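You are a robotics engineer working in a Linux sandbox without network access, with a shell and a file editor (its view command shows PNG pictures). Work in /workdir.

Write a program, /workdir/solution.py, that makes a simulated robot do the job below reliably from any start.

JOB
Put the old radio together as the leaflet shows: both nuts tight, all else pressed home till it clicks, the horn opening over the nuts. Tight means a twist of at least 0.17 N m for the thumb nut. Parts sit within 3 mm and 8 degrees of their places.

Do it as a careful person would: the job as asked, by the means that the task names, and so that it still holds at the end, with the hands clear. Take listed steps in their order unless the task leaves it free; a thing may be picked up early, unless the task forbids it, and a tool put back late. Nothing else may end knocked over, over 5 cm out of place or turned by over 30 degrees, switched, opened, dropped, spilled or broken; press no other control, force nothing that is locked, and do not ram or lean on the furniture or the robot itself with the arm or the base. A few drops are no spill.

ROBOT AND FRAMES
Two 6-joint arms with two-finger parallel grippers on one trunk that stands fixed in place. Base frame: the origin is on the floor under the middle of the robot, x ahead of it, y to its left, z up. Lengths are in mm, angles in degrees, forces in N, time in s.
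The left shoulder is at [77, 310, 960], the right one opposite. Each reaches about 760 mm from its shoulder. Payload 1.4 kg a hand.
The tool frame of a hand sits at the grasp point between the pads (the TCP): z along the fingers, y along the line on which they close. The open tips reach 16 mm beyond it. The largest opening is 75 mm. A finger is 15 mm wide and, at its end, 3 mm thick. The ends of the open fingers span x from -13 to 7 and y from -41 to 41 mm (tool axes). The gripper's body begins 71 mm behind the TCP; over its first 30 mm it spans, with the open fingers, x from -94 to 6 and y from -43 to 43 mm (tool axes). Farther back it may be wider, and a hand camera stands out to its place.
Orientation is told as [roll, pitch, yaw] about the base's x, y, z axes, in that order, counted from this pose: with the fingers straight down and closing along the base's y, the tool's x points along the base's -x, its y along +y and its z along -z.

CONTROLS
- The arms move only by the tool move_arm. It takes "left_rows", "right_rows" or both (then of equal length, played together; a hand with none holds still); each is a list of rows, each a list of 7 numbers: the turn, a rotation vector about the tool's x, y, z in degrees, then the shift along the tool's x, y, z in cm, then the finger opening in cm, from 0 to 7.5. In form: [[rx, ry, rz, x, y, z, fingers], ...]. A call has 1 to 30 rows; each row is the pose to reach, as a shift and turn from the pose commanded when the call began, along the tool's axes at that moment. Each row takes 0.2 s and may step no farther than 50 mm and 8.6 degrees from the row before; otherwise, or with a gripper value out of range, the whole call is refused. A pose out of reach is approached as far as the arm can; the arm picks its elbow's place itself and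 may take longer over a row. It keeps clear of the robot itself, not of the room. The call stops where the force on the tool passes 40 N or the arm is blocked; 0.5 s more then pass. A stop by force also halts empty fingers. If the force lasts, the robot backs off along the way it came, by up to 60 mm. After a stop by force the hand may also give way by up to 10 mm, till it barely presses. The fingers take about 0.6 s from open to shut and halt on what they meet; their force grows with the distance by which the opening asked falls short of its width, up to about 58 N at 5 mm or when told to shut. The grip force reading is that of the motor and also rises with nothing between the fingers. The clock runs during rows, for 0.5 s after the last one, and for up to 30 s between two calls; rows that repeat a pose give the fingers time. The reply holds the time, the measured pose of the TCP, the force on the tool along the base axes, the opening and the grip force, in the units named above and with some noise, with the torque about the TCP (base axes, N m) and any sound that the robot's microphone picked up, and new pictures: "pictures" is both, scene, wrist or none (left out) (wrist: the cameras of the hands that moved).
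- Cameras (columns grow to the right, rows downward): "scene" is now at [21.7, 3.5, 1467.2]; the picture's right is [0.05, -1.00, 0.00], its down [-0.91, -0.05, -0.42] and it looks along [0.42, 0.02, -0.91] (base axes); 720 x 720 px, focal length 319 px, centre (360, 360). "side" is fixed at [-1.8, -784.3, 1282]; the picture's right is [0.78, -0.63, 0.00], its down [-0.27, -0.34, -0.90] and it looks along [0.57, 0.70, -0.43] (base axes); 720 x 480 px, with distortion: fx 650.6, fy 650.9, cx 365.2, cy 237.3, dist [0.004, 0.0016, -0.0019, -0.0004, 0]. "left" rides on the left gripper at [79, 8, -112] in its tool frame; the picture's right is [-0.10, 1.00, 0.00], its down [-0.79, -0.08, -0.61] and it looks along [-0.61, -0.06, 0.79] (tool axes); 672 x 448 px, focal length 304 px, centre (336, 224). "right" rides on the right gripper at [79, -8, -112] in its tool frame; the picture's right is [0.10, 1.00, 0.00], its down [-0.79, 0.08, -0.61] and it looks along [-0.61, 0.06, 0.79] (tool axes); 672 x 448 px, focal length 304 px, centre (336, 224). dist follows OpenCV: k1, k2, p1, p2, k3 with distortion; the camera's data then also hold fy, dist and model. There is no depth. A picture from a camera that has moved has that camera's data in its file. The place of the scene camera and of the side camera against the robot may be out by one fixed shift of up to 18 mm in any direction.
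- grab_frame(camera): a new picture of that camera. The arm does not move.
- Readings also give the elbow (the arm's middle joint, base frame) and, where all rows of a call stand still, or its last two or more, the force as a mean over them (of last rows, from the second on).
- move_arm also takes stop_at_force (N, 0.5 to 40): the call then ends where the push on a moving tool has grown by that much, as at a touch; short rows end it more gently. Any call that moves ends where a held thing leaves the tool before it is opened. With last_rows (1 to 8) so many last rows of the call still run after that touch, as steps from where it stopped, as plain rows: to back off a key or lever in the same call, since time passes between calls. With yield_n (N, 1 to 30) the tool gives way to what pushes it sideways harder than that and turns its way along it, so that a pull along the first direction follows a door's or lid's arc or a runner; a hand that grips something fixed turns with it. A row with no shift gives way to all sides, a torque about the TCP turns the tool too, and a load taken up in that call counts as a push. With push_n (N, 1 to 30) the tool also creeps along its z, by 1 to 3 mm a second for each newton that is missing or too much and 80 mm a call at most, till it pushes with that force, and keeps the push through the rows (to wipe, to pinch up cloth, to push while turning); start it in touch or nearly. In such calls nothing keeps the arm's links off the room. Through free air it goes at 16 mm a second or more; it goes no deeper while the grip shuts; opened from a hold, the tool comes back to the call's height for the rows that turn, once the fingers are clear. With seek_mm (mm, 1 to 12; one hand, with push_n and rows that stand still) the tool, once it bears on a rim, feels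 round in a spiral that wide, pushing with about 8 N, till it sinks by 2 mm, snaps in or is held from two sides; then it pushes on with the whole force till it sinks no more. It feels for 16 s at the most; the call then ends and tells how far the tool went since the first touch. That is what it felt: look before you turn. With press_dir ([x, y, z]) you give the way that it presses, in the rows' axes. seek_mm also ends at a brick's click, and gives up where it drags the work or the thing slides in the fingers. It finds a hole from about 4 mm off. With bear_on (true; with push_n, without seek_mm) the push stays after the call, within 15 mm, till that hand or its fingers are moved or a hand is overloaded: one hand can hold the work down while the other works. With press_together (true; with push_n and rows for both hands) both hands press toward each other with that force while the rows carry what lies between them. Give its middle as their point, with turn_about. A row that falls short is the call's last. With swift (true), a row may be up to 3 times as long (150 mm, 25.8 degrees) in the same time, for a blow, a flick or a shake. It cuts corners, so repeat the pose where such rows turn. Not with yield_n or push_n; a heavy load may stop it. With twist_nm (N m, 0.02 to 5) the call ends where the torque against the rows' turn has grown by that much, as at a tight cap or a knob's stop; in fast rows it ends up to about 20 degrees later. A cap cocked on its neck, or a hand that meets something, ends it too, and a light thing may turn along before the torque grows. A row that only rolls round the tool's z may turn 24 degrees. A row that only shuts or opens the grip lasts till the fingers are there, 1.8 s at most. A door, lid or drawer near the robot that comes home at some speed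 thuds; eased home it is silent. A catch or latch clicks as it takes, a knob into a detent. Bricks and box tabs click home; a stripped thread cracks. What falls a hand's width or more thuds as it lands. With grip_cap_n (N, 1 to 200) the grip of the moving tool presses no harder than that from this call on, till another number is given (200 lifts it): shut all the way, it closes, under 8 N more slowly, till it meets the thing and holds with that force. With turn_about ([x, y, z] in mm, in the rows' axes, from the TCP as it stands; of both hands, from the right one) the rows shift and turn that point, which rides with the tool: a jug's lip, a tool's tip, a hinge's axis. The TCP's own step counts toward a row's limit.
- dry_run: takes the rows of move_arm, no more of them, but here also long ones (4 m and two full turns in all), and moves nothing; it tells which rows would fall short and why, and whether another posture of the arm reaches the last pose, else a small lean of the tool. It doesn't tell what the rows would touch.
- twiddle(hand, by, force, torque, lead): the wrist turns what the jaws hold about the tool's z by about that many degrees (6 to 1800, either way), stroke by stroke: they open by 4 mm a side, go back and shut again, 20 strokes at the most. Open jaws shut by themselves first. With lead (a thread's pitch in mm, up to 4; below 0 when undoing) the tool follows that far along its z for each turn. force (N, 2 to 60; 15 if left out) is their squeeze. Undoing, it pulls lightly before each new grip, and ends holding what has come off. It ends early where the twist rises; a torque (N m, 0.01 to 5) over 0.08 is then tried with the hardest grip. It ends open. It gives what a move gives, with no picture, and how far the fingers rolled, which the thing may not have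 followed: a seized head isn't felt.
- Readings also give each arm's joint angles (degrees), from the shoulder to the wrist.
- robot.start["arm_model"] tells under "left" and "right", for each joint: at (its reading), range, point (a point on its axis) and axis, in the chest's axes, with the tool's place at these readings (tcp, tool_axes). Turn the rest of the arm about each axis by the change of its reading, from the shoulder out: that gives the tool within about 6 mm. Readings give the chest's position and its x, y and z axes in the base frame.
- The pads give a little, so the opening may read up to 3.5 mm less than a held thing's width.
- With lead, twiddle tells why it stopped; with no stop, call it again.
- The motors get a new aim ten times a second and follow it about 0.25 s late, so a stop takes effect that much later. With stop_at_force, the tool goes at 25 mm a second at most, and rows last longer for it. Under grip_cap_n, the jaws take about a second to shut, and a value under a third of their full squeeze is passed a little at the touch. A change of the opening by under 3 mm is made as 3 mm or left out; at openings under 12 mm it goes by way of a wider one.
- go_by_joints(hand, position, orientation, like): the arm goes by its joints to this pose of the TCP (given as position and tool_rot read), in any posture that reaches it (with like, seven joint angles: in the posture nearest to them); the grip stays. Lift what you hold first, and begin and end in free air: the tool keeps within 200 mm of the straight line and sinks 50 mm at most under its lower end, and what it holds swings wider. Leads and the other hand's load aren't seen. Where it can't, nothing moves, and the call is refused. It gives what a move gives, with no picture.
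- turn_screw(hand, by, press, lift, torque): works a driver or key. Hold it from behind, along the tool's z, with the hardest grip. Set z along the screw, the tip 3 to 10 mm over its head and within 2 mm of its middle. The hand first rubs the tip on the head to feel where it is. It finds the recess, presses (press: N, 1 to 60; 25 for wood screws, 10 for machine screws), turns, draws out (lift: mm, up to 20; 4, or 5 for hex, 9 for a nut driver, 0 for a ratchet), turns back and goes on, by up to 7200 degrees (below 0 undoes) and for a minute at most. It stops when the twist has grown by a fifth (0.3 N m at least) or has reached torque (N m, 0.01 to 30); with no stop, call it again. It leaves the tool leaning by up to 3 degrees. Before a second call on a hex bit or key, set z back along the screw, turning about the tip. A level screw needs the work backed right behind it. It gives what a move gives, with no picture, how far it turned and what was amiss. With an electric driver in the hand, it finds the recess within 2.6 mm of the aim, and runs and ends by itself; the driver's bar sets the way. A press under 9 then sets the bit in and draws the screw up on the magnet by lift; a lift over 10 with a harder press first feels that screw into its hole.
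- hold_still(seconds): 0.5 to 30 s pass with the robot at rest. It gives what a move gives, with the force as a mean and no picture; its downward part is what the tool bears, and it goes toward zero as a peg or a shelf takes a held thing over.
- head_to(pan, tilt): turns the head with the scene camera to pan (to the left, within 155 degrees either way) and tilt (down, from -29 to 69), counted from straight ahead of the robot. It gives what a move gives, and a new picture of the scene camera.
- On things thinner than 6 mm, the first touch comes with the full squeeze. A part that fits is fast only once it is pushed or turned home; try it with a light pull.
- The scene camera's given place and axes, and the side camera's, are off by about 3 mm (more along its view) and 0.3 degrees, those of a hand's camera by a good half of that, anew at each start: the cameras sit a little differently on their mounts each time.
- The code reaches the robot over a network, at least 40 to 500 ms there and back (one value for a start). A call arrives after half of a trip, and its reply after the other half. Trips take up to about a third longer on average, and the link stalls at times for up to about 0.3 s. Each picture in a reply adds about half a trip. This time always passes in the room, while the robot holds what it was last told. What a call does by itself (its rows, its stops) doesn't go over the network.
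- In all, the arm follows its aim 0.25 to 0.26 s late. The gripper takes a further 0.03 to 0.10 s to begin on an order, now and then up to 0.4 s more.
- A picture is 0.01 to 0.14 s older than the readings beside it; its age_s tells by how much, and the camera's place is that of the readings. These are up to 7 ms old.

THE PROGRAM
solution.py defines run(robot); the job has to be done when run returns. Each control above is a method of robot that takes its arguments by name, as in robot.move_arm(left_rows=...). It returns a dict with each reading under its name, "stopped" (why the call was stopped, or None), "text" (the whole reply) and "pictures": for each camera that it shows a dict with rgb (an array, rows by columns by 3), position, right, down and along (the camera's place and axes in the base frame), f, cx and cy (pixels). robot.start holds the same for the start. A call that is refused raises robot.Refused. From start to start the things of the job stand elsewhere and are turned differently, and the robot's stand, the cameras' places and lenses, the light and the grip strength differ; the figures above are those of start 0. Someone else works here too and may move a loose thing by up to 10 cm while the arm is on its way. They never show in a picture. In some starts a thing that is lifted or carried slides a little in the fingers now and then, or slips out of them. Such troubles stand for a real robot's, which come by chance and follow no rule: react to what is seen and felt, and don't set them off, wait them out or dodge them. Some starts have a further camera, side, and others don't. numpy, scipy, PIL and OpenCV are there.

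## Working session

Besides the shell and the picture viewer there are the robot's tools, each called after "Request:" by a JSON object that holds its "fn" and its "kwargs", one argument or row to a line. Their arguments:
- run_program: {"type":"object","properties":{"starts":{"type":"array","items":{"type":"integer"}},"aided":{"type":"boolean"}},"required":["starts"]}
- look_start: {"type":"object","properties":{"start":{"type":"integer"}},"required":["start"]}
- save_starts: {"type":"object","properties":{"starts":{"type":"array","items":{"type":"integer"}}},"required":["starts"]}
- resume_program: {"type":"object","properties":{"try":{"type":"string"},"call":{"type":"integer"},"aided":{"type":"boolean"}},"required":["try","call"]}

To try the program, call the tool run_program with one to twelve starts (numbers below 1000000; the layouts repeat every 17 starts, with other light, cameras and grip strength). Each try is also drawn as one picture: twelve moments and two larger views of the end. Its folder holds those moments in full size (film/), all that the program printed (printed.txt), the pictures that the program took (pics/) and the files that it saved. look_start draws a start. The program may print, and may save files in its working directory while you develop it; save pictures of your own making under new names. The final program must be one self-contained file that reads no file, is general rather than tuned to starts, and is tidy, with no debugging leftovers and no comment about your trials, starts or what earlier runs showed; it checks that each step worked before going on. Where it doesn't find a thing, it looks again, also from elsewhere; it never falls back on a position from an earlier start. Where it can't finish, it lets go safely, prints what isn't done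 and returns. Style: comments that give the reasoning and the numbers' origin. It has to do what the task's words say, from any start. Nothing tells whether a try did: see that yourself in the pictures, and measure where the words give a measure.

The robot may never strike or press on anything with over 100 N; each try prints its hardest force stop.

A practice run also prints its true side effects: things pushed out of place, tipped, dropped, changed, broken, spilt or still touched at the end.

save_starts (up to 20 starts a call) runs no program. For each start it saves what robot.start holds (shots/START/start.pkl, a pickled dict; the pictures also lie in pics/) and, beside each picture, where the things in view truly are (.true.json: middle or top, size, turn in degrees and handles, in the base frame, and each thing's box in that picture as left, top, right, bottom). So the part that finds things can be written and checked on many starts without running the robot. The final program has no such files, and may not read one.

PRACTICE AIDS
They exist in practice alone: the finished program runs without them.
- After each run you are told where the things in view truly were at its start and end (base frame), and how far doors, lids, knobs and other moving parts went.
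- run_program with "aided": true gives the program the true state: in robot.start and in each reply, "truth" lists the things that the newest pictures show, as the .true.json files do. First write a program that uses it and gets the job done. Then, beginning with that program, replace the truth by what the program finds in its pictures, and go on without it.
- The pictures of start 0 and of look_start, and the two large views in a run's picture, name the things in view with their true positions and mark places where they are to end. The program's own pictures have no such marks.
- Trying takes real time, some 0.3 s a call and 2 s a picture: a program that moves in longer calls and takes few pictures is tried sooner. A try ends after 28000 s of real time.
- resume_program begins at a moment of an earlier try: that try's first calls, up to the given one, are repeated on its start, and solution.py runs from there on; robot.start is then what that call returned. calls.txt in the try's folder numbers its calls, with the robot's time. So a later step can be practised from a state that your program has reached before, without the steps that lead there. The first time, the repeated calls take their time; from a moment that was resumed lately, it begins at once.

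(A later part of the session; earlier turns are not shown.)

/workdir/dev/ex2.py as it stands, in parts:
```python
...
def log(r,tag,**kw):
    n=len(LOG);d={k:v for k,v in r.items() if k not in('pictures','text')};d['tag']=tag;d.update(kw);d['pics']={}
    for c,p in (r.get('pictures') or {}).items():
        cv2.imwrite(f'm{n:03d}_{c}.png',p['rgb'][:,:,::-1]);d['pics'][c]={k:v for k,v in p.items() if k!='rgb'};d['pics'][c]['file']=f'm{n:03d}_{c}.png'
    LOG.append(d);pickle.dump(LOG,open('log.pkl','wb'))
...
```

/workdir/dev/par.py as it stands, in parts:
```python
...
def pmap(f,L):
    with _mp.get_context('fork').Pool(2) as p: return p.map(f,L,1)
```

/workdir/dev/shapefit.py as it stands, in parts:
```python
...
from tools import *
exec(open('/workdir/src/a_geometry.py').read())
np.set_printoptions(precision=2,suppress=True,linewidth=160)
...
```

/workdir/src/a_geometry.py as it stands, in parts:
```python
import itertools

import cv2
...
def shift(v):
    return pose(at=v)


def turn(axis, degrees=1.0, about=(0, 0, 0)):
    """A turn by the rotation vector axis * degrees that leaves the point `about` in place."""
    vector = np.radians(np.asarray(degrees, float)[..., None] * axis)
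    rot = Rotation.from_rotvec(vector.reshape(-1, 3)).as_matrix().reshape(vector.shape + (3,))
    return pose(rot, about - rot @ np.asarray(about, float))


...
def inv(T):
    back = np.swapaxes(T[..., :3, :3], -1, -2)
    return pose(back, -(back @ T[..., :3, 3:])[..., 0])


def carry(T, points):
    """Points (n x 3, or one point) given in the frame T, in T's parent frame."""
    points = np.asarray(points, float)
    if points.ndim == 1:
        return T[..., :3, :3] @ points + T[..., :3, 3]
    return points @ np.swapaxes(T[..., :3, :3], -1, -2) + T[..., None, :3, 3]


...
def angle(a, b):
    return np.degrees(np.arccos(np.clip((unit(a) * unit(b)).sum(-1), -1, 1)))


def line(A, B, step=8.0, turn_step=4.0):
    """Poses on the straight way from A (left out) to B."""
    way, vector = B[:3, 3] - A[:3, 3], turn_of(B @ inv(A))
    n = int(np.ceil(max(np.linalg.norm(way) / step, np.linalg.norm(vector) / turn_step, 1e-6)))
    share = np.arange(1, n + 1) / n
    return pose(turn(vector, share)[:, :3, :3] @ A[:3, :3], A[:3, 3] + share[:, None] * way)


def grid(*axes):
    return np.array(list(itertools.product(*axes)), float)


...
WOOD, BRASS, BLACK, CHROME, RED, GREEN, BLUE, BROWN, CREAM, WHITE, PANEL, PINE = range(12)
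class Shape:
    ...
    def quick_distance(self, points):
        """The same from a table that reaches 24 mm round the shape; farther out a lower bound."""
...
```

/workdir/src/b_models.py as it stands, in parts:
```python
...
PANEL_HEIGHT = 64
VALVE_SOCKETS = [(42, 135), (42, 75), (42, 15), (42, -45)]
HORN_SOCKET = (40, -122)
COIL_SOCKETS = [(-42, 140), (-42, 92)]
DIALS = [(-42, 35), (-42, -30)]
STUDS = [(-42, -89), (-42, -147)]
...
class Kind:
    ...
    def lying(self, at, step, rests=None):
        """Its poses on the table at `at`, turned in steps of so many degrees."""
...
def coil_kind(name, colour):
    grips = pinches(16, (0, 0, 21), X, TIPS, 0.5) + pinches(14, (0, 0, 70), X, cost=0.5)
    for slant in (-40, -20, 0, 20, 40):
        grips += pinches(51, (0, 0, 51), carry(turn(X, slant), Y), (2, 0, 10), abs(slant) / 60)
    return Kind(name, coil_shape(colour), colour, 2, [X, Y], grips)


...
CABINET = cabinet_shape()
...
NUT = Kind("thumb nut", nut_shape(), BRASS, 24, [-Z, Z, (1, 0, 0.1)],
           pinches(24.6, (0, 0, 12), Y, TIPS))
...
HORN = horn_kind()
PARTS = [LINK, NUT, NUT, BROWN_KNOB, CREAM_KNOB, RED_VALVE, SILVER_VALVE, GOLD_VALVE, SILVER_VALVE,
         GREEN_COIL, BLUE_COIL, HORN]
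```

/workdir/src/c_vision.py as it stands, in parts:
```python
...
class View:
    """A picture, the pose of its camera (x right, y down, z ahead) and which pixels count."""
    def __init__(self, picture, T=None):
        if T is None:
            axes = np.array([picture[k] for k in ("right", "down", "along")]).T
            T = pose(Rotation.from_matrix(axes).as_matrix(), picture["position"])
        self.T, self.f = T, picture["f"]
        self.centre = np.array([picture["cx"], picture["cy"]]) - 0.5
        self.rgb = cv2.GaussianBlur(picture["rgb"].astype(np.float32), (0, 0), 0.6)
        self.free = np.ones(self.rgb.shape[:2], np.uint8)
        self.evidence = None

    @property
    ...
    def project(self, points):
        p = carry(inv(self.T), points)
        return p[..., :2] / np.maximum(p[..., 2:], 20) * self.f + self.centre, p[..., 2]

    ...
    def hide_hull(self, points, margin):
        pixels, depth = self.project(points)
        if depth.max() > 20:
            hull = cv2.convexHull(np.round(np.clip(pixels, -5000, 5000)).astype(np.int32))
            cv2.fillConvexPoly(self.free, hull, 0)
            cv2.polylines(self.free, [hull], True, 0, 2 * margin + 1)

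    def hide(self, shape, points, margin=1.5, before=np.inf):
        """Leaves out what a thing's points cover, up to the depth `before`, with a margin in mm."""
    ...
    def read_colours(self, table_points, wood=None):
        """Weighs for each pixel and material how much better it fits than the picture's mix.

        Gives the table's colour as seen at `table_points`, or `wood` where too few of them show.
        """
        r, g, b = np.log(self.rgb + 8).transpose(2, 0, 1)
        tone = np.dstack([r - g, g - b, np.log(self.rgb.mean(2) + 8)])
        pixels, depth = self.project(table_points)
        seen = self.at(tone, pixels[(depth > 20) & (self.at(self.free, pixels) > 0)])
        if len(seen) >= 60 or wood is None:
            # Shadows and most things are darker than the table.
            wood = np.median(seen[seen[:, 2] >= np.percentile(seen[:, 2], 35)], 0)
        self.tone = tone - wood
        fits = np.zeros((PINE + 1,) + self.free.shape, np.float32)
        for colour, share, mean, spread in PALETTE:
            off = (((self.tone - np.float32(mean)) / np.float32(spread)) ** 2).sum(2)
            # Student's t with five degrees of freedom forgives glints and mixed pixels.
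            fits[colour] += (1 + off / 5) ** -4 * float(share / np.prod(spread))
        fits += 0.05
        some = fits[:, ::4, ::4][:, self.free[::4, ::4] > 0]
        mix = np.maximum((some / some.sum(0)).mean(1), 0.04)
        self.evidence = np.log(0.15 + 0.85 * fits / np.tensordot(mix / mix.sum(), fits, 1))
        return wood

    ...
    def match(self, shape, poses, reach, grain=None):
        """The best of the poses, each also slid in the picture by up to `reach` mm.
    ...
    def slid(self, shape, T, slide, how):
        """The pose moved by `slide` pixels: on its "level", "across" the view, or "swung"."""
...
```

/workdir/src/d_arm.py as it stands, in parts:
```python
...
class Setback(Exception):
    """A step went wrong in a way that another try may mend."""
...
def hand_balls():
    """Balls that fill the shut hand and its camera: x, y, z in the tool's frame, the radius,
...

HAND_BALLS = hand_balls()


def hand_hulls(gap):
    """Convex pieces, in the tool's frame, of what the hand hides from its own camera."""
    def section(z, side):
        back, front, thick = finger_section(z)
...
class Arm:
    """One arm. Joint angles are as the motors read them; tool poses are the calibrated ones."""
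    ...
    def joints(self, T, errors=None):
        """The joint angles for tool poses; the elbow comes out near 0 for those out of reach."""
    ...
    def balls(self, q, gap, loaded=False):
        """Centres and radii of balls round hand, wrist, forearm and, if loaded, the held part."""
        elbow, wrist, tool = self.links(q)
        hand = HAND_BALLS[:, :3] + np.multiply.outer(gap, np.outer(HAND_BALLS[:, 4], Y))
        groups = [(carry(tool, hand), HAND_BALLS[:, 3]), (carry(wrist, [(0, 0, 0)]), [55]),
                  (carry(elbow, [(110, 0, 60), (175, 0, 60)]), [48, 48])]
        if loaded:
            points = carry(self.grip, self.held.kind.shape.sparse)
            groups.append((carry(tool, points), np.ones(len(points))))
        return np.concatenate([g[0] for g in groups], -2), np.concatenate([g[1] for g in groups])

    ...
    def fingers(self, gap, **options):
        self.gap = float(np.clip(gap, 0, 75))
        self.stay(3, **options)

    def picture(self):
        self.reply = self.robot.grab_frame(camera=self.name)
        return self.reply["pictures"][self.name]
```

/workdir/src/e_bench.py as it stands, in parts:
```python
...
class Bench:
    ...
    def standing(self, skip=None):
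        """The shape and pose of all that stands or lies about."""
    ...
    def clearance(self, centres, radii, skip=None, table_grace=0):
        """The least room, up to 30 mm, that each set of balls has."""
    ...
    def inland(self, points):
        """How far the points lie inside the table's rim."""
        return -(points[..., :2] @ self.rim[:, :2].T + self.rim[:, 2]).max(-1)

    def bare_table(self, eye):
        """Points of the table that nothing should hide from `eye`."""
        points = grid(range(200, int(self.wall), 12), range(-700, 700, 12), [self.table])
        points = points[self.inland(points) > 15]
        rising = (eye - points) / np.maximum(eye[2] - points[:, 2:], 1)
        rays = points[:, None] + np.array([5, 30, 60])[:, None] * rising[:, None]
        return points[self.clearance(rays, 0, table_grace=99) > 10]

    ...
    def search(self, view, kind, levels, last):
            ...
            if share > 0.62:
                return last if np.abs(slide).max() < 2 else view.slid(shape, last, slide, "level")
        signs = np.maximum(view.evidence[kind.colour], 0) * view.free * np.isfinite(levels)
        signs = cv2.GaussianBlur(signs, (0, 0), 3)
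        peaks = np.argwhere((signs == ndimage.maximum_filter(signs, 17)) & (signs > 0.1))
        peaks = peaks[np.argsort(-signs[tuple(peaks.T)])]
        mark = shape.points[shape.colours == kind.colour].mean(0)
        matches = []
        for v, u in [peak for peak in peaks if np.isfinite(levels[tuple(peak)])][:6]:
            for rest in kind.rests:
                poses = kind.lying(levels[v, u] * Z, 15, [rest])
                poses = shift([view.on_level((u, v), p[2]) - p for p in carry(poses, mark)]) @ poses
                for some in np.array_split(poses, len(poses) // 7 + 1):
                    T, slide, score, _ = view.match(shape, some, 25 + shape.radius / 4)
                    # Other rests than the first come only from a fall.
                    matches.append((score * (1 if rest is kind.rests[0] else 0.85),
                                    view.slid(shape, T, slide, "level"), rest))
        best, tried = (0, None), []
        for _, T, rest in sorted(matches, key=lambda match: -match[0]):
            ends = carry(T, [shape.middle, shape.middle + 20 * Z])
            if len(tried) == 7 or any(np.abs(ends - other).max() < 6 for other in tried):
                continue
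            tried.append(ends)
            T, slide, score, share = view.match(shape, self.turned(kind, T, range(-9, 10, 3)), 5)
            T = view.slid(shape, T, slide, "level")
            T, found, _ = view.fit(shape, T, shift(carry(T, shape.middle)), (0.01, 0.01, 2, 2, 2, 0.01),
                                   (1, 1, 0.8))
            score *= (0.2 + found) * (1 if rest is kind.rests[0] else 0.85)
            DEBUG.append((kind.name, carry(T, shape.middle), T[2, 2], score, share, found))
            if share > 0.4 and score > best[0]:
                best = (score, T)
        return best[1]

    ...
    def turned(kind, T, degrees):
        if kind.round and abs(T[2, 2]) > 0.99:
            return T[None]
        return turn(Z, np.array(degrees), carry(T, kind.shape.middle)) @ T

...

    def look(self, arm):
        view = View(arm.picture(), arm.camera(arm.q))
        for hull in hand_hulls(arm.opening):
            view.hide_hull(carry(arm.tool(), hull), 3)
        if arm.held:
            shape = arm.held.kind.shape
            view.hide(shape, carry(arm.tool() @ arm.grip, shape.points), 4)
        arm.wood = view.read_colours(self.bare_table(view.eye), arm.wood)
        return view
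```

```bash
cd /workdir; python - <<'EOF'
s=open('src/e_bench.py').read()
s=s.replace('''        for v, u in [peak for peak in peaks if np.isfinite(levels[tuple(peak)])][:6]:
''','''        peaks = [peak for peak in peaks if np.isfinite(levels[tuple(peak)])]
        for v, u in peaks[:16 // len(kind.rests)]:
''')
s=s.replace("else 0.85)","else 0.7)")
s=s.replace('''            DEBUG.append((kind.name, carry(T, shape.middle), T[2, 2], score, share, found))
''','')
a=s.index('    def look(self, arm):')
s=s[:a]+'''    def look(self, arm):
        """A view of the hand's camera, without the fingers."""
        view = View(arm.picture(), arm.camera(arm.q))
        for hull in hand_hulls(arm.opening):
            view.hide_hull(carry(arm.tool(), hull), 2)
        arm.wood = self.without(view, arm).read_colours(self.bare_table(view.eye), arm.wood)
        return view

    def without(self, view, arm, shape=None, T=None):
        """The view less the held part, and less all that may hide some of `shape` at T."""
        view = copy.copy(view)
        view.free = view.free.copy()
        if arm.held:
            held = arm.held.kind.shape
            view.hide(held, carry(arm.tool() @ arm.grip, held.points), 2)
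        if shape:
            depth = view.project(carry(T, shape.middle))[1]
            for other, at in self.standing():
                if other is not shape or np.linalg.norm(at[:3, 3] - T[:3, 3]) > 1:
                    points = carry(at, other.points)
                    # Nothing below the panel hides it.
                    lowest = carry(T, shape.middle)[2] - 4 if shape is not CABINET else T[2, 3] + 1
                    view.hide(other, points[points[:, 2] > lowest], 1.5,
                              np.inf if shape is CABINET else depth)
        return view

    def find_cabinet(self, view, arm, degrees):
        """The cabinet's pose as a hand sees it whose camera may point so many degrees wrong.

        Gives also the share of its edges found and the fit's weight, in the camera's axes.
        """
        view, T = self.without(view, arm, CABINET, self.cabinet), self.cabinet
        for spread, reach, grain in [(degrees, 20, 5), (degrees / 4, 8, 2.5)][degrees < 1:]:
            turns = turn(grid(*[(-spread, 0, spread)] * 3) @ view.T[:3, :3].T, 1, view.eye)
            T = view.slid(CABINET, *view.match(CABINET, turns @ T, reach + 3 * spread, grain)[:2], "swung")
        return view.fit(CABINET, T, view.T, [degrees] * 3 + [4 * degrees] * 3,
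                        (4, 4, 3, 3, 2, 2, 1.5, 1.5, 1, 1, 0.8, 0.8))

    def find_socket(self, view, arm, at):
        """The cabinet's pose as seen close by, true above all at its point `at`; or None."""
        clear = self.without(view, arm, CABINET, self.cabinet)
        best = (None, 0.4)
        for reach in (0, 8, 25):
            T = self.cabinet
            if reach:
                turns = turn(Z, np.linspace(-reach, reach, 9) / 4, carry(T, at))
                T = clear.slid(CABINET, *clear.match(CABINET, turns @ T, reach, 2)[:2], "level")
            T, found, _ = clear.fit(CABINET, T, T @ shift(at), (0.4, 0.4, 1, 3, 3, 2),
                                    (3, 3, 2, 2, 1.5, 1, 1, 0.8))
            TRACE("socket", clear, CABINET, T, found)
            best = max(best, (T, found), key=lambda fit: fit[1])
            if found > 0.65:
                break
        return best[0]

    def find_loose(self, view, arm, thing, reach):
        """Corrects a loose thing's pose from a hand's view. Tells whether it was found."""
        kind, shape = thing.kind, thing.kind.shape
        view = self.without(view, arm, shape, thing.T)

        def settled(poses, lean):
            T = view.slid(shape, *view.match(shape, poses, reach)[:2], "level")
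            T, found, _ = view.fit(shape, T, shift(carry(T, shape.middle)),
                                   (lean, lean, 4, 3, 3, 1 + lean / 2), (3, 2, 2, 1.5, 1, 1, 0.8))
            _, _, score, share = view.match(shape, [T], 0)
            TRACE("loose", view, shape, T, found, share)
            return score * (0.2 + found), found, share, T

        fits = [settled(self.turned(kind, thing.T, range(-12, 13, 3)), 0.5)]
        if fits[0][1] < 0.6 or fits[0][2] < 0.7:
            # It may lie another way than the head camera thought, or lean on a neighbour.
            middle = carry(fits[0][3], shape.middle)
            for rest in kind.rests:
                poses = kind.lying([*middle[:2], self.level(middle)], 10, [rest])
                fits += [settled(some, 0.5) for some in np.array_split(poses, len(poses) // 12 + 1)]
            T = max(fits, key=lambda fit: fit[0])[3]
            if max(fits, key=lambda fit: fit[0])[1] < 0.6:
                leans = turn(grid(range(-24, 25, 12), range(-24, 25, 12), (-12, 0, 12)), 1,
                             carry(T, shape.middle)) @ T
                sunk = carry(leans, shape.sparse)[..., 2].min(1) - self.level(middle)
                fits.append(settled(shift(-sunk[:, None] * Z) @ leans, 6))
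        _, found, share, T = max(fits, key=lambda fit: fit[0])
        if found < 0.35 or share < 0.5:
            return False
        thing.T = T
        return True

    def level(self, point):
        """The height of what lies under a point: the panel or the table."""
        over = (np.abs(carry(inv(self.cabinet), point)[:2]) < (80, 170)).all()
        return self.table + PANEL_HEIGHT * over

    def find_held(self, view, arm):
        """Corrects the held part's pose in the hand. Gives the share of its edges found."""
        shape, tool = arm.held.kind.shape, arm.tool()
        pinch = tool @ shift(5 * Z)
        # Between flat pads it can only slide along them or swivel about the closing line.
        fits = [view.fit(shape, tool @ arm.grip, pinch, (1.5, 3, 2, 1, 2, 1), (3, 2, 2, 1.5, 1, 1, 0.8))]
        if fits[0][1] < 0.6:
            swivels = pinch @ turn(Y, np.arange(-30, 31, 5)) @ inv(pinch) @ tool @ arm.grip
            T = view.slid(shape, *view.match(shape, swivels, 14)[:2], "across")
            fits.append(view.fit(shape, T, pinch, (2, 5, 3, 4, 2, 4), (3, 2, 2, 1.5, 1, 1, 0.8)))
        T, found, _ = max(fits, key=lambda fit: fit[1])
        TRACE("held", view, shape, T, found)
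        if found > 0.3:
            arm.grip = inv(tool) @ T
        return found
'''
open('src/e_bench.py','w').write(s)
s=open('src/a_geometry.py').read()
s=s.replace("import itertools\n","import copy\nimport itertools\n")
open('src/a_geometry.py','w').write(s)
s=open('src/c_vision.py').read()
s=s.replace("        self.evidence = None\n","        # Filled in by read_colours, also for all copies of this view.\n        self.evidence = np.zeros((PINE + 1,) + self.free.shape, np.float32)\n")
s=s.replace("self.evidence = np.log(0.15","self.evidence[:] = np.log(0.15")
s=s.replace("fits = np.zeros((PINE + 1,) + self.free.shape, np.float32)","fits = np.zeros_like(self.evidence)")
open('src/c_vision.py','w').write(s)
EOF
cat > src/f_plan.py <<'EOF'


# ---------------------------------------------------------------------------------------------
# Planning: which hand takes a part how, whether it has to be laid down on the way, and by which
# route the arm goes. Costs are in no unit; laying a part down and taking it again counts 5.
# ---------------------------------------------------------------------------------------------

# The fingers open this much wider than the part, come from this far back along their own line,
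# and a part is lifted or lowered straight by this much.
ROOM, STAND_OFF, LIFT = 14, 55, 35


def hand_at(gap):
    return HAND_BALLS[:, :3] + np.multiply.outer(gap, np.outer(HAND_BALLS[:, 4], Y))


def keep_sound_grips(kind):
    """Drops the grips in which, or on the way to which, the hand meets the part elsewhere."""
    def room(gaps, back):
        centres = carry(kind.grips @ shift(-back * Z), hand_at(gaps))
        near = kind.shape.quick_distance(centres.reshape(-1, 3)).reshape(centres.shape[:2])
        return (near - HAND_BALLS[:, 3]).min(1)

    sound = room(kind.widths + 1, 0) > -0.6
    for back in range(0, STAND_OFF, 9):
        sound &= room(kind.widths + ROOM, back) > 2.5
    kind.grips, kind.widths, kind.costs = kind.grips[sound], kind.widths[sound], kind.costs[sound]


for _kind in set(PARTS):
    keep_sound_grips(_kind)


def squared(kind, T):
    """The same pose of a round part, spun so that its y axis is level if it lies."""
    if not kind.round or abs(T[2, 2]) > 0.9:
        return T
    return T @ turn(Z, np.degrees(np.arctan2(T[2, 1], T[2, 0])))


def reach_cost(arm, tools, lift=LIFT):
    """How hard it is for the arm to be at these poses, above them and back from them."""
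    slack = np.min([arm.slack(arm.joints(T))
                    for T in (tools, shift(lift * Z) @ tools, tools @ shift(-STAND_OFF * Z))], 0)
    return np.where(slack > 0, 2.5 * np.exp(-np.maximum(slack, 0) / 6), np.inf)


def room_cost(bench, arm, thing, tools, widths, lift=LIFT):
    """How near the hand comes to other things at these poses and on its way there and back."""
    stages = [(tools @ shift(-back * Z), widths + ROOM, back / 8) for back in (0, 12, 30, STAND_OFF)]
    stages += [(shift(up * Z) @ tools, widths, up / 8) for up in (0, lift / 2, lift)]
    room = np.min([bench.clearance(*arm.balls(arm.joints(T), gap), thing, table_grace=1) - spare
                   for T, gap, spare in stages], 0)
    return np.where(room > 1, 8 / np.maximum(room, 1), np.inf)


def table_grips(kind, T, level):
    """The spins and grips by which a part that lies like T can be taken, with their costs."""
    spins, grips = grid(range(len(kind.spins)), range(len(kind.grips))).astype(int).T
    tools = T @ kind.spins[spins] @ kind.grips[grips]
    some = (np.abs(tools[:, 2, 1]) < 0.55) & (tools[:, 2, 2] < 0.2)
    spins, grips, tools = spins[some], grips[some], tools[some]
    heights = carry(tools, hand_at(kind.widths[grips] + ROOM))[..., 2] - HAND_BALLS[:, 3] - level
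    # Pads that close aslant shove the part, and a camera near the table sees depths badly.
    camera = carry(tools, (79, 0, -112))[:, 2] - level
    costs = (tools[:, 2, 1] / 0.2) ** 2 + np.maximum(90 - camera, 0) / 40
    some = heights.min(1) > 1
    return spins[some], grips[some], costs[some]


class Stop:
    """A pose at which a part is taken or left, and for each hand and grip the best way to."""

    def __init__(self, T, grip_count):
        self.T, self.checked = T, False
        self.costs, self.spins = np.full((2, grip_count), np.inf), np.zeros((2, grip_count), int)

    def note(self, hand, spins, grips, costs):
        self.costs[hand] = np.inf
        order = np.argsort(-costs)
        self.costs[hand, grips[order]], self.spins[hand, grips[order]] = costs[order], spins[order]


class Planner:
    def __init__(self, bench, arms):
        self.bench, self.arms, self.random = bench, arms, np.random.default_rng(0)

    def weigh(self, arm, thing, T, spins, grips, costs, lift=LIFT):
        tools = T @ thing.kind.spins[spins] @ thing.kind.grips[grips]
        costs = costs + reach_cost(arm, tools, lift)
        some = np.isfinite(costs)
        if some.any():
            costs[some] += room_cost(self.bench, arm, thing, tools[some],
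                                     thing.kind.widths[grips[some]], lift)
        return costs

    def on_table(self, thing, T):
        kind = thing.kind
        stop = Stop(squared(kind, T), len(kind.grips))
        spins, grips, costs = table_grips(kind, stop.T, self.bench.level(carry(T, kind.shape.middle)))
        for hand, arm in enumerate(self.arms):
            stop.note(hand, spins, grips, self.weigh(arm, thing, stop.T, spins, grips, costs))
        stop.checked = True
        return stop

    def at_seat(self, thing, T):
        kind = thing.kind
        stop = Stop(T, len(kind.grips))
        spins, grips = grid(range(len(kind.spins)), range(len(kind.grips))).astype(int).T
        # The camera has to see the panel from above.
        camera = carry(T @ kind.spins[spins] @ kind.grips[grips], (79, 0, -112))[:, 2]
        camera = camera - self.bench.cabinet[2, 3]
        base = kind.costs[grips] + np.where(camera > 15, np.maximum(70 - camera, 0) / 30, np.inf)
        for hand, arm in enumerate(self.arms):
            costs = self.weigh(arm, thing, T, spins, grips, base)
            if kind is NUT:
                costs = stroke_costs(costs.reshape(len(kind.spins), -1)).ravel()
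            stop.note(hand, spins, grips, costs)
        return stop

    def spare_places(self, thing):
        """Stops on the free table, weighed by reach alone as yet."""
        bench, kind, stops = self.bench, thing.kind, []
        spots = grid(range(250, int(bench.wall), 40), range(-560, 561, 40), [bench.table])
        spots = spots[bench.inland(spots) > 45]
        for rest in kind.rests[:2] if kind is HORN else kind.rests[:1]:
            poses = (shift(spots)[:, None] @ kind.lying((0, 0, 0), 20, [rest])).reshape(-1, 4, 4)
            poses = poses @ inv(rest) @ squared(kind, rest)
            outline = kind.shape.sparse[::len(kind.shape.sparse) // 40 + 1]
            room = bench.clearance(carry(poses, outline), 0, thing, table_grace=99)
            poses, room = poses[room > 16], room[room > 16]
            spins, grips, base = table_grips(kind, squared(kind, rest), 0)
            tools = poses[:, None] @ (kind.spins[spins] @ kind.grips[grips])
            new = [Stop(T, len(kind.grips)) for T in poses]
            for hand, arm in enumerate(self.arms):
                costs = base + reach_cost(arm, tools) + 20 / room[:, None]
                for stop, row in zip(new, costs):
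                    stop.note(hand, spins, grips, row)
            stops += new
        return stops

    def next_move(self, thing, seat, shunned):
        """The first move of the cheapest way to the seat: hand, grip, from, to, whether final.

        shunned: an extra cost for each hand and grip, for those that went wrong before.
        """
        first, last = self.on_table(thing, thing.T), self.at_seat(thing, seat)
        take, fit = first.costs + shunned, last.costs + shunned
        best, target = take + fit, last
        if best.min() > 9:
            stops = self.spare_places(thing)
            costs = np.array([stop.costs for stop in stops])
            for _ in range(150):
                # What it costs from each spare place on, directly or by way of one more.
                direct = (costs + fit).min((1, 2))
                onward = 5 + (costs + direct[:, None, None]).min(0)
                rest = np.minimum(direct, (costs + onward).min((1, 2)))
                total = take + 5 + costs + rest[:, None, None]
                k = total.min((1, 2)).argmin()
                if total[k].min() >= best.min():
                    break
                used = [k]
                if rest[k] < direct[k]:
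                    hand, grip = np.unravel_index((costs[k] + onward).argmin(), onward.shape)
                    used.append((costs[:, hand, grip] + direct).argmin())
                if all(stops[i].checked for i in used):
                    best, target = total[k], stops[k]
                    break
                for i in used:
                    if not stops[i].checked:
                        stops[i] = self.on_table(thing, stops[i].T)
                        costs[i] = np.maximum(costs[i], stops[i].costs)
        if not np.isfinite(best.min()):
            return None
        hand, grip = np.unravel_index(best.argmin(), best.shape)
        spins = thing.kind.spins
        TRACE("plan", thing, hand, grip, best.min(), take[hand, grip], target.costs[hand, grip], target is last)
        return (hand, grip, first.T @ spins[first.spins[hand, grip]],
                target.T @ spins[target.spins[hand, grip]], target is last)

    def route(self, arm, goal, spare=0):
        """Joint angles on a clear way to `goal`: the straight one, bent as little as needs be."""
        start = arm.q
        share = (1 - np.cos(np.linspace(0, np.pi, 36))) / 2
        straight = start + share[:, None] * (goal - start)
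        waves = np.sin(np.pi * np.outer(share, (1, 2, 3))) / (1, 2, 4)

        def shortfall(paths):
            centres, radii = arm.balls(paths, arm.gap, arm.held is not None)
            room = self.bench.clearance(centres, radii + spare, arm.held)
            gone = np.linalg.norm(centres - centres[:, :1], axis=-1).max(-1)
            left = np.linalg.norm(centres - centres[:, -1:], axis=-1).max(-1)
            # Near its ends the way need not be freer than they are.
            wanted = np.minimum(np.minimum(room[:, :1] + 0.12 * gone, room[:, -1:] + 0.12 * left), 24)
            slack = arm.slack(paths)
            tight = np.minimum(np.minimum(slack[:, :1], slack[:, -1:]), 2) - slack
            return np.maximum(wanted - 2 - room, 0).max(1) + np.maximum(tight, 0).max(1)

        bend, worst = np.zeros((3, 6)), shortfall(straight[None])[0]
        for attempt in range(25):
            if worst == 0:
                break
            bends = bend + self.random.normal(0, 1, (16, 3, 6)) * (4, 5, 5, 6, 6, 8)
            if attempt == 0:
                # Drawing back the shoulder and raising the forearm lifts the hand.
                bends[:] = 0
                bends[:, 0, 1:4] = grid((0, -6, -14, -26), (0, -6, -14, -26)) @ [[1, 0, 0.5], [0, 1, -0.5]]
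            short = shortfall(straight + waves @ bends)
            k = np.argmin(short + 0.01 * np.abs(bends).sum((1, 2)))
            if short[k] < worst:
                bend, worst = bends[k], short[k]
        if worst > 6:
            raise Setback("no clear way for the arm")
        return straight + waves @ bend


def stroke_costs(costs):
    """For a nut the costs by spin and grip go by how far the hand can then turn it clockwise."""
    free, run = np.isfinite(costs), np.zeros(costs.shape)
    worst, going = np.where(free, costs, 0), free
    for steps in range(1, 10):
        going = going & np.roll(free, steps, 0)
        run, worst = run + going, np.where(going, np.maximum(worst, np.roll(costs, steps, 0)), worst)
    return np.where(run >= 3, 0.3 * worst + 16 / np.maximum(run, 1), np.inf)
EOF
python - <<'EOF'
s=open('/workdir/src/b_models.py').read()
s+='''

# Where each of these goes, in the leaflet's order: its socket, how far above the panel its lower
# end sits when home, and its turn about the upright.
SEATS = ([(np.mean(STUDS, 0), 2, 90), (STUDS[0], 4, 0), (STUDS[1], 4, 0), (DIALS[0], 0, 0), (DIALS[1], 0, 0)]
         + [(at, -15, 0) for at in VALVE_SOCKETS] + [(at, -11.5, 90) for at in COIL_SOCKETS]
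         + [(HORN_SOCKET, -20, 180)])
SEATS = [shift((*at, height)) @ turn(Z, degrees) for at, height, degrees in SEATS]
'''
open('/workdir/src/b_models.py','w').write(s)
s=open('/workdir/src/d_arm.py').read()
s=s.replace('''        hand = HAND_BALLS[:, :3] + np.multiply.outer(gap, np.outer(HAND_BALLS[:, 4], Y))
        groups = [(carry(tool, hand), HAND_BALLS[:, 3])''','''        groups = [(carry(tool, hand_at(gap)), HAND_BALLS[:, 3])''')
s=s.replace('''HAND_BALLS = hand_balls()
''','''HAND_BALLS = hand_balls()


def hand_at(gap):
    return HAND_BALLS[:, :3] + np.multiply.outer(gap, np.outer(HAND_BALLS[:, 4], Y))
''')
open('/workdir/src/d_arm.py','w').write(s)
s=open('/workdir/src/f_plan.py').read()
s=s.replace('''def hand_at(gap):
    return HAND_BALLS[:, :3] + np.multiply.outer(gap, np.outer(HAND_BALLS[:, 4], Y))


''','')
open('/workdir/src/f_plan.py','w').write(s)
EOF
cat > dev/t9.py <<'EOF'
import os;os.environ['OMP_NUM_THREADS']='1';os.environ['OPENBLAS_NUM_THREADS']='1'
exec(open('/workdir/dev/lib.py').read());from par import pmap
LAST=[]
def TRACE(*a): LAST[:]=a
print({k.name:len(k.grips) for k in PARTS})
B=pickle.load(open('dev/benches.pkl','rb'))
class R: start=None
def tilt(T): return angle(T[:3,2],-Z)*(1 if T[2,0]<0 else -1)
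def one(d):
    b=Bench();b.cabinet,b.table,b.wall,b.rim,Ts=B[d]
    for th,T in zip(b.things,Ts): th.T=T
    arms=[Arm(R,'left'),Arm(R,'right')]
    for a in arms: a.errors[8]=b.table-740
    P=Planner(b,arms);s=d[-8:]+' cab %s\n'%b.cabinet[:2,3]
    for th,seat in zip(b.things,SEATS):
        s+='  %-12s'%th.kind.name
        for k in range(4):
            t0=time.time();m=P.next_move(th,b.cabinet@seat,0);dt=time.time()-t0
            if m is None:
                s+=' NONE take %.1f fit %.1f'%(P.on_table(th,th.T).costs.min(),P.at_seat(th,b.cabinet@seat).costs.min());break
            hand,g,A,E,final=m;G=th.kind.grips[g]
            s+=' [%s w%.0f %+.0f>%+.0f c%.1f(%.1f,%.1f) %.1fs]'%('LR'[hand],th.kind.widths[g],tilt(A@G),tilt(E@G),*LAST[4:7],dt)
            th.T=E
            if final: break
        th.T=None;th.place=seat;s+='\n'
    print(s,flush=True)
pmap(one,[d for d in B if len(sys.argv)==1 or d[-2:] in sys.argv[1:]])
EOF
time python dev/t9.py 17 19
```

```text
{'link': 31, 'thumb nut': 36, 'brown knob': 16, 'cream knob': 22, 'red valve': 87, 'silver valve': 87, 'gold valve': 87, 'green coil': 198, 'blue coil': 198, 'horn': 294}
_start17 cab [591.11 -35.85]
  link         [R w16 +20>+20 c2.7(1.4,1.3) 0.5s]
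  thumb nut    [R w25 +20>+20 c7.7(1.6,6.2) 0.1s]
  thumb nut    [R w25 +10>+10 c7.9(1.5,6.5) 0.1s]
  brown knob   [R w25 +30>+30 c2.8(1.4,1.4) 0.1s]
  cream knob   [R w25 +20>+20 c2.6(1.1,1.5) 0.1s]
  red valve    [R w22 -21>+70 c6.5(2.7,3.8) 0.1s]
  silver valve [L w22 +5>+5 c8.6(0.6,0.6) 3.6s] [L w33 -35>+50 c2.3(1.1,1.3) 0.1s]
  gold valve   [L w22 +15>+15 c8.6(0.6,0.6) 1.2s] [R w33 -35>+50 c2.3(1.1,1.3) 0.1s]
  silver valve [L w22 +25>+25 c8.6(0.6,0.6) 1.2s] [R w33 -35>+50 c2.3(1.1,1.3) 0.1s]
  green coil   NONE take inf fit 0.4
  blue coil    NONE take 3.4 fit 0.7
  horn         NONE take 0.7 fit 3.7

_start19 cab [531.05  32.84]
  link         [L w16 +20>+20 c2.8(1.4,1.4) 0.5s]
  thumb nut    NONE take 1.3 fit inf
  thumb nut    NONE take 1.4 fit inf
  brown knob   [R w25 +30>+30 c3.1(1.4,1.7) 0.1s]
  cream knob   [R w25 +40>+40 c3.8(2.0,1.9) 0.1s]
  red valve    [L w33 +40>+40 c0.8(0.4,0.4) 0.1s]
  silver valve [L w22 +25>+25 c8.5(0.6,0.6) 2.7s] [L w33 -35>+50 c2.2(1.1,1.1) 0.1s]
  gold valve   [L w22 +15>+15 c8.5(0.6,0.6) 2.9s] [L w33 -35>+50 c2.2(1.1,1.1) 0.1s]
  silver valve [L w22 +15>+15 c8.5(0.6,0.6) 3.0s] [L w33 -35>+50 c2.2(1.1,1.1) 0.1s]
  green coil   NONE take inf fit 0.4
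  blue coil    NONE take inf fit 0.9
  horn         [R w20 -33>+60 c9.3(2.1,0.3) 1.9s] [R w20 +60>+60 c1.2(0.3,0.9) 0.1s]

real	0m15.882s
user	0m23.286s
sys	0m1.224s
```

```bash
cd /workdir; sed -i 's/carry(turn(X, slant), Y), (2, 0, 10)/carry(turn(X, slant), Y), (2, 0, 12)/' src/b_models.py; cat > dev/t10.py <<'EOF'
exec(open('/workdir/dev/lib.py').read())
def TRACE(*a): pass
B=pickle.load(open('dev/benches.pkl','rb'))
class R: start=None
d=[d for d in B if d[-2:]==sys.argv[1]][0];n=int(sys.argv[2])
b=Bench();b.cabinet,b.table,b.wall,b.rim,Ts=B[d]
for i,(th,T) in enumerate(zip(b.things,Ts)):
    if i<n: th.place=SEATS[i]
    else: th.T=T
arms=[Arm(R,'left'),Arm(R,'right')]
for a in arms: a.errors[8]=b.table-740
P=Planner(b,arms);th=b.things[n];k=th.kind
st=P.at_seat(th,b.cabinet@SEATS[n]);tb=P.on_table(th,th.T)
sp=P.spare_places(th);C=np.array([s.costs for s in sp]);up=np.array([s.T[2,2]>.9 for s in sp]);print(len(sp),up.sum())
for g in range(len(k.grips)):
    G=k.grips[g]
    if np.isfinite(st.costs[:,g]).any() or np.isfinite(tb.costs[:,g]).any(): print(g,k.widths[g],'at',G[:3,3],'z',G[:3,2],'x',G[:3,0],'seat',st.costs[:,g],'table',tb.costs[:,g],'spare',C[~up][:,:,g].min(0),C[up][:,:,g].min(0) if up.any() else '')
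EOF
python dev/t10.py 17 10 | awk 'NR<2 || !/seat \[inf inf\]/ || !/table \[inf inf\]/' | cut -c1-200 | grep -v "^[0-9]* 1[46].0" | head -70
```

```text
1943 0
13 16 at [-0.    5.61 28.32] z [ 0.   -0.77 -0.64] x [-0.    0.64 -0.77] seat [6.42 6.42] table [inf inf] spare [inf inf] 
14 16 at [-0.    4.25 29.18] z [ 0.   -0.64 -0.77] x [-0.    0.77 -0.64] seat [6.36 6.48] table [inf inf] spare [inf inf] 
15 16 at [-0.    2.77 29.79] z [ 0.   -0.5  -0.87] x [-0.    0.87 -0.5 ] seat [6.01  inf] table [inf inf] spare [inf inf] 
16 16 at [-0.    1.2  30.14] z [ 0.   -0.34 -0.94] x [-0.    0.94 -0.34] seat [6.18  inf] table [inf inf] spare [inf inf] 
45 14 at [-0.    3.76 71.37] z [ 0.   -0.94 -0.34] x [-0.    0.34 -0.94] seat [2.44 2.45] table [inf inf] spare [inf inf] 
46 14 at [-0.    3.46 72.  ] z [ 0.   -0.87 -0.5 ] x [-0.    0.5  -0.87] seat [1.63 1.63] table [inf inf] spare [inf inf] 
47 14 at [-0.    3.06 72.57] z [ 0.   -0.77 -0.64] x [-0.    0.64 -0.77] seat [0.89 0.9 ] table [inf inf] spare [inf inf] 
48 14 at [-0.    2.57 73.06] z [ 0.   -0.64 -0.77] x [-0.    0.77 -0.64] seat [0.88 2.17] table [inf inf] spare [inf inf] 
49 14 at [-0.    2.   73.46] z [ 0.   -0.5  -0.87] x [-0.    0.87 -0.5 ] seat [0.89  inf] table [inf inf] spare [inf inf] 
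68 51 at [-11.96  -1.43  49.3 ] z [0.94 0.22 0.26] x [ 0.34 -0.6  -0.72] seat [inf inf] table [2.68  inf] spare [0.67 0.67] 
69 51 at [-12.16  -0.07  50.91] z [0.98 0.11 0.13] x [ 0.17 -0.63 -0.75] seat [inf inf] table [2.31  inf] spare [0.67 0.67] 
70 51 at [-12.     1.29  52.53] z [ 1. -0.  0.] x [-0.   -0.64 -0.77] seat [inf inf] table [2.03  inf] spare [0.67 0.67] 
71 51 at [-11.47   2.61  54.11] z [ 0.98 -0.11 -0.13] x [-0.17 -0.63 -0.75] seat [inf inf] table [2.28  inf] spare [0.67 0.67] 
72 51 at [-10.59   3.85  55.58] z [ 0.94 -0.22 -0.26] x [-0.34 -0.6  -0.72] seat [inf inf] table [2.52  inf] spare [0.67 0.67] 
73 51 at [-9.39  4.97 56.92] z [ 0.87 -0.32 -0.38] x [-0.5  -0.56 -0.66] seat [inf inf] table [2.75  inf] spare [0.67 0.67] 
74 51 at [-7.91  5.94 58.08] z [ 0.77 -0.41 -0.49] x [-0.64 -0.49 -0.59] seat [ inf 5.54] table [3.02  inf] spare [0.68 0.68] 
75 51 at [-6.18  6.74 59.03] z [ 0.64 -0.49 -0.59] x [-0.77 -0.41 -0.49] seat [ inf 1.29] table [inf inf] spare [inf inf] 
76 51 at [-4.27  7.32 59.73] z [ 0.5  -0.56 -0.66] x [-0.87 -0.32 -0.38] seat [ inf 1.28] table [inf inf] spare [inf inf] 
77 51 at [-2.22  7.69 60.16] z [ 0.34 -0.6  -0.72] x [-0.94 -0.22 -0.26] seat [ inf 1.27] table [inf inf] spare [inf inf] 
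78 51 at [-0.11  7.82 60.32] z [ 0.17 -0.63 -0.75] x [-0.98 -0.11 -0.13] seat [ inf 1.26] table [inf inf] spare [inf inf] 
79 51 at [ 2.    7.71 60.19] z [-0.   -0.64 -0.77] x [-1.  0. -0.] seat [2.53 1.74] table [inf inf] spare [inf inf] 
80 51 at [ 4.05  7.37 59.79] z [-0.17 -0.63 -0.75] x [-0.98  0.11  0.13] seat [1.91  inf] table [inf inf] spare [inf inf] 
81 51 at [ 5.98  6.81 59.11] z [-0.34 -0.6  -0.72] x [-0.94  0.22  0.26] seat [2.28  inf] table [inf inf] spare [inf inf] 
84 51 at [10.48  3.97 55.74] z [-0.77 -0.41 -0.49] x [-0.64  0.49  0.59] seat [inf inf] table [4.39 4.41] spare [1.65 1.65] 
85 51 at [11.39  2.74 54.27] z [-0.87 -0.32 -0.38] x [-0.5   0.56  0.66] seat [inf inf] table [3.49 4.26] spare [1.06 1.06] 
86 51 at [11.96  1.43 52.7 ] z [-0.94 -0.22 -0.26] x [-0.34  0.6   0.72] seat [inf inf] table [2.73  inf] spare [0.67 0.67] 
90 51 at [-11.39  -1.46  46.99] z [0.87 0.17 0.47] x [ 0.5  -0.3  -0.81] seat [inf inf] table [5.36  inf] spare [0.95 0.95] 
91 51 at [-11.96  -0.76  48.91] z [0.94 0.12 0.32] x [ 0.34 -0.32 -0.88] seat [inf inf] table [3.17  inf] spare [0.67 0.67] 
92 51 at [-12.16  -0.04  50.89] z [0.98 0.06 0.16] x [ 0.17 -0.34 -0.93] seat [inf inf] table [2.39  inf] spare [0.67 0.67] 
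93 51 at [-12.     0.68  52.88] z [ 1. -0.  0.] x [-0.   -0.34 -0.94] seat [inf inf] table [2.01  inf] spare [0.67 0.67] 
94 51 at [-11.47   1.39  54.81] z [ 0.98 -0.06 -0.16] x [-0.17 -0.34 -0.93] seat [inf inf] table [2.19  inf] spare [0.67 0.67] 
95 51 at [-10.59   2.05  56.62] z [ 0.94 -0.12 -0.32] x [-0.34 -0.32 -0.88] seat [inf inf] table [2.38  inf] spare [0.67 0.67] 
96 51 at [-9.39  2.64 58.27] z [ 0.87 -0.17 -0.47] x [-0.5  -0.3  -0.81] seat [inf inf] table [2.54  inf] spare [0.67 0.67] 
97 51 at [-7.91  3.16 59.69] z [ 0.77 -0.22 -0.6 ] x [-0.64 -0.26 -0.72] seat [ inf 3.48] table [2.64  inf] spare [0.67 0.67] 
98 51 at [-6.18  3.58 60.85] z [ 0.64 -0.26 -0.72] x [-0.77 -0.22 -0.6 ] seat [ inf 0.69] table [inf inf] spare [inf inf] 
99 51 at [-4.27  3.9  61.71] z [ 0.5  -0.3  -0.81] x [-0.87 -0.17 -0.47] seat [ inf 0.72] table [inf inf] spare [inf inf] 
102 51 at [ 2.    4.1  62.28] z [-0.   -0.34 -0.94] x [-1.  0. -0.] seat [2.18  inf] table [inf inf] spare [inf inf] 
103 51 at [ 4.05  3.92 61.78] z [-0.17 -0.34 -0.93] x [-0.98  0.06  0.16] seat [1.69  inf] table [inf inf] spare [inf inf] 
104 51 at [ 5.98  3.62 60.95] z [-0.34 -0.32 -0.88] x [-0.94  0.12  0.32] seat [2.04  inf] table [inf inf] spare [inf inf] 
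105 51 at [ 7.73  3.21 59.83] z [-0.5  -0.3  -0.81] x [-0.87  0.17  0.47] seat [4.03  inf] table [inf inf] spare [inf inf] 
107 51 at [10.48  2.11 56.81] z [-0.77 -0.22 -0.6 ] x [-0.64  0.26  0.72] seat [inf inf] table [4.12 4.11] spare [1.66 1.66] 
108 51 at [11.39  1.46 55.01] z [-0.87 -0.17 -0.47] x [-0.5   0.3   0.81] seat [inf inf] table [3.27 3.29] spare [1.07 1.07] 
109 51 at [11.96  0.76 53.09] z [-0.94 -0.12 -0.32] x [-0.34  0.32  0.88] seat [inf inf] table [2.55  inf] spare [0.67 0.67] 
110 51 at [12.16  0.04 51.11] z [-0.98 -0.06 -0.16] x [-0.17  0.34  0.93] seat [inf inf] table [2.23  inf] spare [0.67 0.67] 
124 51 at [-11.47   0.    55.05] z [ 0.98 -0.   -0.17] x [-0.17  0.   -0.98] seat [inf inf] table [3.51  inf] spare [0.67 0.67] 
125 51 at [-10.59   0.    56.98] z [ 0.94 -0.   -0.34] x [-0.34  0.   -0.94] seat [inf inf] table [3.08  inf] spare [0.67 0.67] 
126 51 at [-9.39  0.   58.73] z [ 0.87 -0.   -0.5 ] x [-0.5   0.   -0.87] seat [2.37  inf] table [2.93  inf] spare [0.67 0.67] 
127 51 at [-7.91  0.   60.25] z [ 0.77 -0.   -0.64] x [-0.64  0.   -0.77] seat [1.01 4.06] table [2.87  inf] spare [0.67 0.67] 
128 51 at [-6.18  0.   61.48] z [ 0.64 -0.   -0.77] x [-0.77  0.   -0.64] seat [0.66  inf] table [inf inf] spare [inf inf] 
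134 51 at [ 5.98 -0.   61.59] z [-0.34  0.   -0.94] x [-0.94  0.    0.34] seat [1.7 inf] table [inf inf] spare [inf inf] 
135 51 at [ 7.73 -0.   60.39] z [-0.5   0.   -0.87] x [-0.87  0.    0.5 ] seat [3.71  inf] table [inf inf] spare [inf inf] 
137 51 at [10.48 -0.   57.18] z [-0.77  0.   -0.64] x [-0.64  0.    0.77] seat [inf inf] table [3.85 3.85] spare [1.66 1.66] 
138 51 at [11.39 -0.   55.27] z [-0.87  0.   -0.5 ] x [-0.5   0.    0.87] seat [inf inf] table [3.05 3.05] spare [1.07 1.07] 
139 51 at [11.96 -0.   53.22] z [-0.94  0.   -0.34] x [-0.34  0.    0.94] seat [inf inf] table [2.37 3.75] spare [0.67 0.67] 
140 51 at [12.16 -0.   51.11] z [-0.98  0.   -0.17] x [-0.17  0.    0.98] seat [inf inf] table [2.09  inf] spare [0.67 0.67] 
141 51 at [12. -0. 49.] z [-1.  0. -0.] x [-0.  0.  1.] seat [inf inf] table [1.83  inf] spare [0.67 0.67] 
159 51 at [-9.39 -2.64 58.27] z [ 0.87  0.17 -0.47] x [-0.5   0.3  -0.81] seat [2.66  inf] table [inf inf] spare [0.67 0.67] 
160 51 at [-7.91 -3.16 59.69] z [ 0.77  0.22 -0.6 ] x [-0.64  0.26 -0.72] seat [1.37  inf] table [inf inf] spare [0.67 0.67] 
161 51 at [-6.18 -3.58 60.85] z [ 0.64  0.26 -0.72] x [-0.77  0.22 -0.6 ] seat [0.79  inf] table [inf inf] spare [inf inf] 
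162 51 at [-4.27 -3.9  61.71] z [ 0.5   0.3  -0.81] x [-0.87  0.17 -0.47] seat [0.72  inf] table [inf inf] spare [inf inf] 
163 51 at [-2.22 -4.09 62.24] z [ 0.34  0.32 -0.88] x [-0.94  0.12 -0.32] seat [0.68  inf] table [inf inf] spare [inf inf] 
164 51 at [-0.11 -4.16 62.43] z [ 0.17  0.34 -0.93] x [-0.98  0.06 -0.16] seat [0.69  inf] table [inf inf] spare [inf inf] 
165 51 at [ 2.   -4.1  62.28] z [ 0.    0.34 -0.94] x [-1.  0.  0.] seat [0.85  inf] table [inf inf] spare [inf inf] 
168 51 at [ 7.73 -3.21 59.83] z [-0.5   0.3  -0.81] x [-0.87 -0.17  0.47] seat [ inf 2.72] table [inf inf] spare [inf inf] 
169 51 at [ 9.25 -2.7  58.43] z [-0.64  0.26 -0.72] x [-0.77 -0.22  0.6 ] seat [ inf 3.11] table [inf inf] spare [inf inf] 
170 51 at [10.48 -2.11 56.81] z [-0.77  0.22 -0.6 ] x [-0.64 -0.26  0.72] seat [inf inf] table [4.15 4.11] spare [1.66 1.66] 
171 51 at [11.39 -1.46 55.01] z [-0.87  0.17 -0.47] x [-0.5  -0.3   0.81] seat [inf inf] table [3.28 3.27] spare [1.07 1.07] 
172 51 at [11.96 -0.76 53.09] z [-0.94  0.12 -0.32] x [-0.34 -0.32  0.88] seat [inf inf] table [2.55 3.34] spare [0.67 0.67] 
173 51 at [12.16 -0.04 51.11] z [-0.98  0.06 -0.16] x [-0.17 -0.34  0.93] seat [inf inf] table [2.23  inf] spare [0.67 0.67] 
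```

```bash
cd /workdir; python dev/t10.py 17 11 | cut -c1-200 | head -40
```

```text
3994 2453
4 19.5 at [-31.65  -0.   116.96] z [ 0.64 -0.    0.77] x [ 0.77 -0.   -0.64] seat [inf inf] table [ inf 1.66] spare [0.67 0.67] [inf inf]
14 14.0 at [-1.15 -0.31 41.44] z [0.91 0.24 0.34] x [ 0.33  0.09 -0.94] seat [inf inf] table [ inf 2.29] spare [2.34 2.34] [inf inf]
15 14.0 at [-1.57 -0.42 41.68] z [0.95 0.25 0.17] x [ 0.17  0.04 -0.98] seat [inf inf] table [ inf 2.04] spare [2.34 2.34] [inf inf]
16 19.5 at [-31.8    1.13 116.96] z [0.62 0.17 0.77] x [ 0.74  0.2  -0.64] seat [inf inf] table [ inf 2.78] spare [2.34 2.34] [inf inf]
17 19.5 at [-32.04   1.06 116.22] z [0.74 0.2  0.64] x [ 0.62  0.17 -0.77] seat [inf inf] table [ inf 2.03] spare [2.34 2.34] [inf inf]
18 19.5 at [-32.4    0.97 115.54] z [0.84 0.22 0.5 ] x [ 0.48  0.13 -0.87] seat [inf inf] table [ inf 2.04] spare [2.34 2.34] [inf inf]
19 19.5 at [-32.86   0.84 114.93] z [0.91 0.24 0.34] x [ 0.33  0.09 -0.94] seat [inf inf] table [inf 2.2] spare [2.34 2.34] [inf inf]
25 14.0 at [-1.04 -0.6  41.44] z [0.81 0.47 0.34] x [ 0.3   0.17 -0.94] seat [inf inf] table [ inf 6.96] spare [6.92 6.92] [inf inf]
26 14.0 at [-1.4  -0.81 41.68] z [0.85 0.49 0.17] x [ 0.15  0.09 -0.98] seat [inf inf] table [inf 6.6] spare [6.92 6.92] [inf inf]
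27 19.5 at [-32.23   2.17 116.96] z [0.56 0.32 0.77] x [ 0.66  0.38 -0.64] seat [inf inf] table [ inf 8.25] spare [6.92 6.92] [inf inf]
28 19.5 at [-32.45   2.05 116.22] z [0.66 0.38 0.64] x [ 0.56  0.32 -0.77] seat [inf inf] table [inf 6.6] spare [6.92 6.92] [inf inf]
29 19.5 at [-32.77   1.87 115.54] z [0.75 0.43 0.5 ] x [ 0.43  0.25 -0.87] seat [inf inf] table [inf 6.6] spare [6.92 6.92] [inf inf]
30 19.5 at [-33.19   1.62 114.93] z [0.81 0.47 0.34] x [ 0.3   0.17 -0.94] seat [inf inf] table [inf 6.6] spare [6.92 6.92] [inf inf]
31 19.5 at [-33.69   1.33 114.41] z [0.85 0.49 0.17] x [ 0.15  0.09 -0.98] seat [inf inf] table [inf 6.6] spare [6.92 6.92] [inf inf]
32 19.5 at [-34.27   1.   114.  ] z [0.87 0.5  0.  ] x [ 0.  0. -1.] seat [inf inf] table [ inf 6.63] spare [6.92 6.92] [inf inf]
56 14.0 at [ 0.19  0.71 46.73] z [-0.22 -0.84 -0.5 ] x [-0.13 -0.48  0.87] seat [inf 3.7] table [inf inf] spare [inf inf] [inf inf]
162 19.5 at [-37.04  -0.   122.35] z [0.77 0.   0.64] x [-0.64 -0.    0.77] seat [inf inf] table [ inf 0.71] spare [0.67 0.68] [inf inf]
166 14.0 at [-1.15 -0.31 46.56] z [ 0.91  0.24 -0.34] x [0.33 0.09 0.94] seat [inf inf] table [ inf 4.04] spare [2.34 2.34] [inf inf]
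174 19.5 at [-34.07   0.52 122.  ] z [ 0.97  0.26 -0.  ] x [0. 0. 1.] seat [inf inf] table [inf 3.3] spare [2.34 2.34] [inf inf]
175 19.5 at [-34.77   0.33 122.29] z [0.95 0.25 0.17] x [-0.17 -0.04  0.98] seat [inf inf] table [ inf 2.73] spare [2.34 2.34] [inf inf]
176 19.5 at [-35.51   0.13 122.44] z [0.91 0.24 0.34] x [-0.33 -0.09  0.94] seat [inf inf] table [ inf 2.51] spare [2.34 2.34] [inf inf]
177 19.5 at [-36.26  -0.07 122.46] z [0.84 0.22 0.5 ] x [-0.48 -0.13  0.87] seat [inf inf] table [inf 2.4] spare [2.34 2.34] [inf inf]
178 19.5 at [-37.    -0.27 122.35] z [0.74 0.2  0.64] x [-0.62 -0.17  0.77] seat [inf inf] table [ inf 2.35] spare [2.35 2.35] [inf inf]
189 19.5 at [-34.27   1.   122.  ] z [ 0.87  0.5  -0.  ] x [0. 0. 1.] seat [inf inf] table [ inf 7.93] spare [6.92 6.92] [inf inf]
190 19.5 at [-34.9    0.64 122.29] z [0.85 0.49 0.17] x [-0.15 -0.09  0.98] seat [inf inf] table [ inf 7.23] spare [6.92 6.92] [inf inf]
191 19.5 at [-35.56   0.26 122.44] z [0.81 0.47 0.34] x [-0.3  -0.17  0.94] seat [inf inf] table [inf  7.] spare [6.92 6.92] [inf inf]
192 19.5 at [-36.23  -0.13 122.46] z [0.75 0.43 0.5 ] x [-0.43 -0.25  0.87] seat [inf inf] table [inf 6.9] spare [6.92 6.92] [inf inf]
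```

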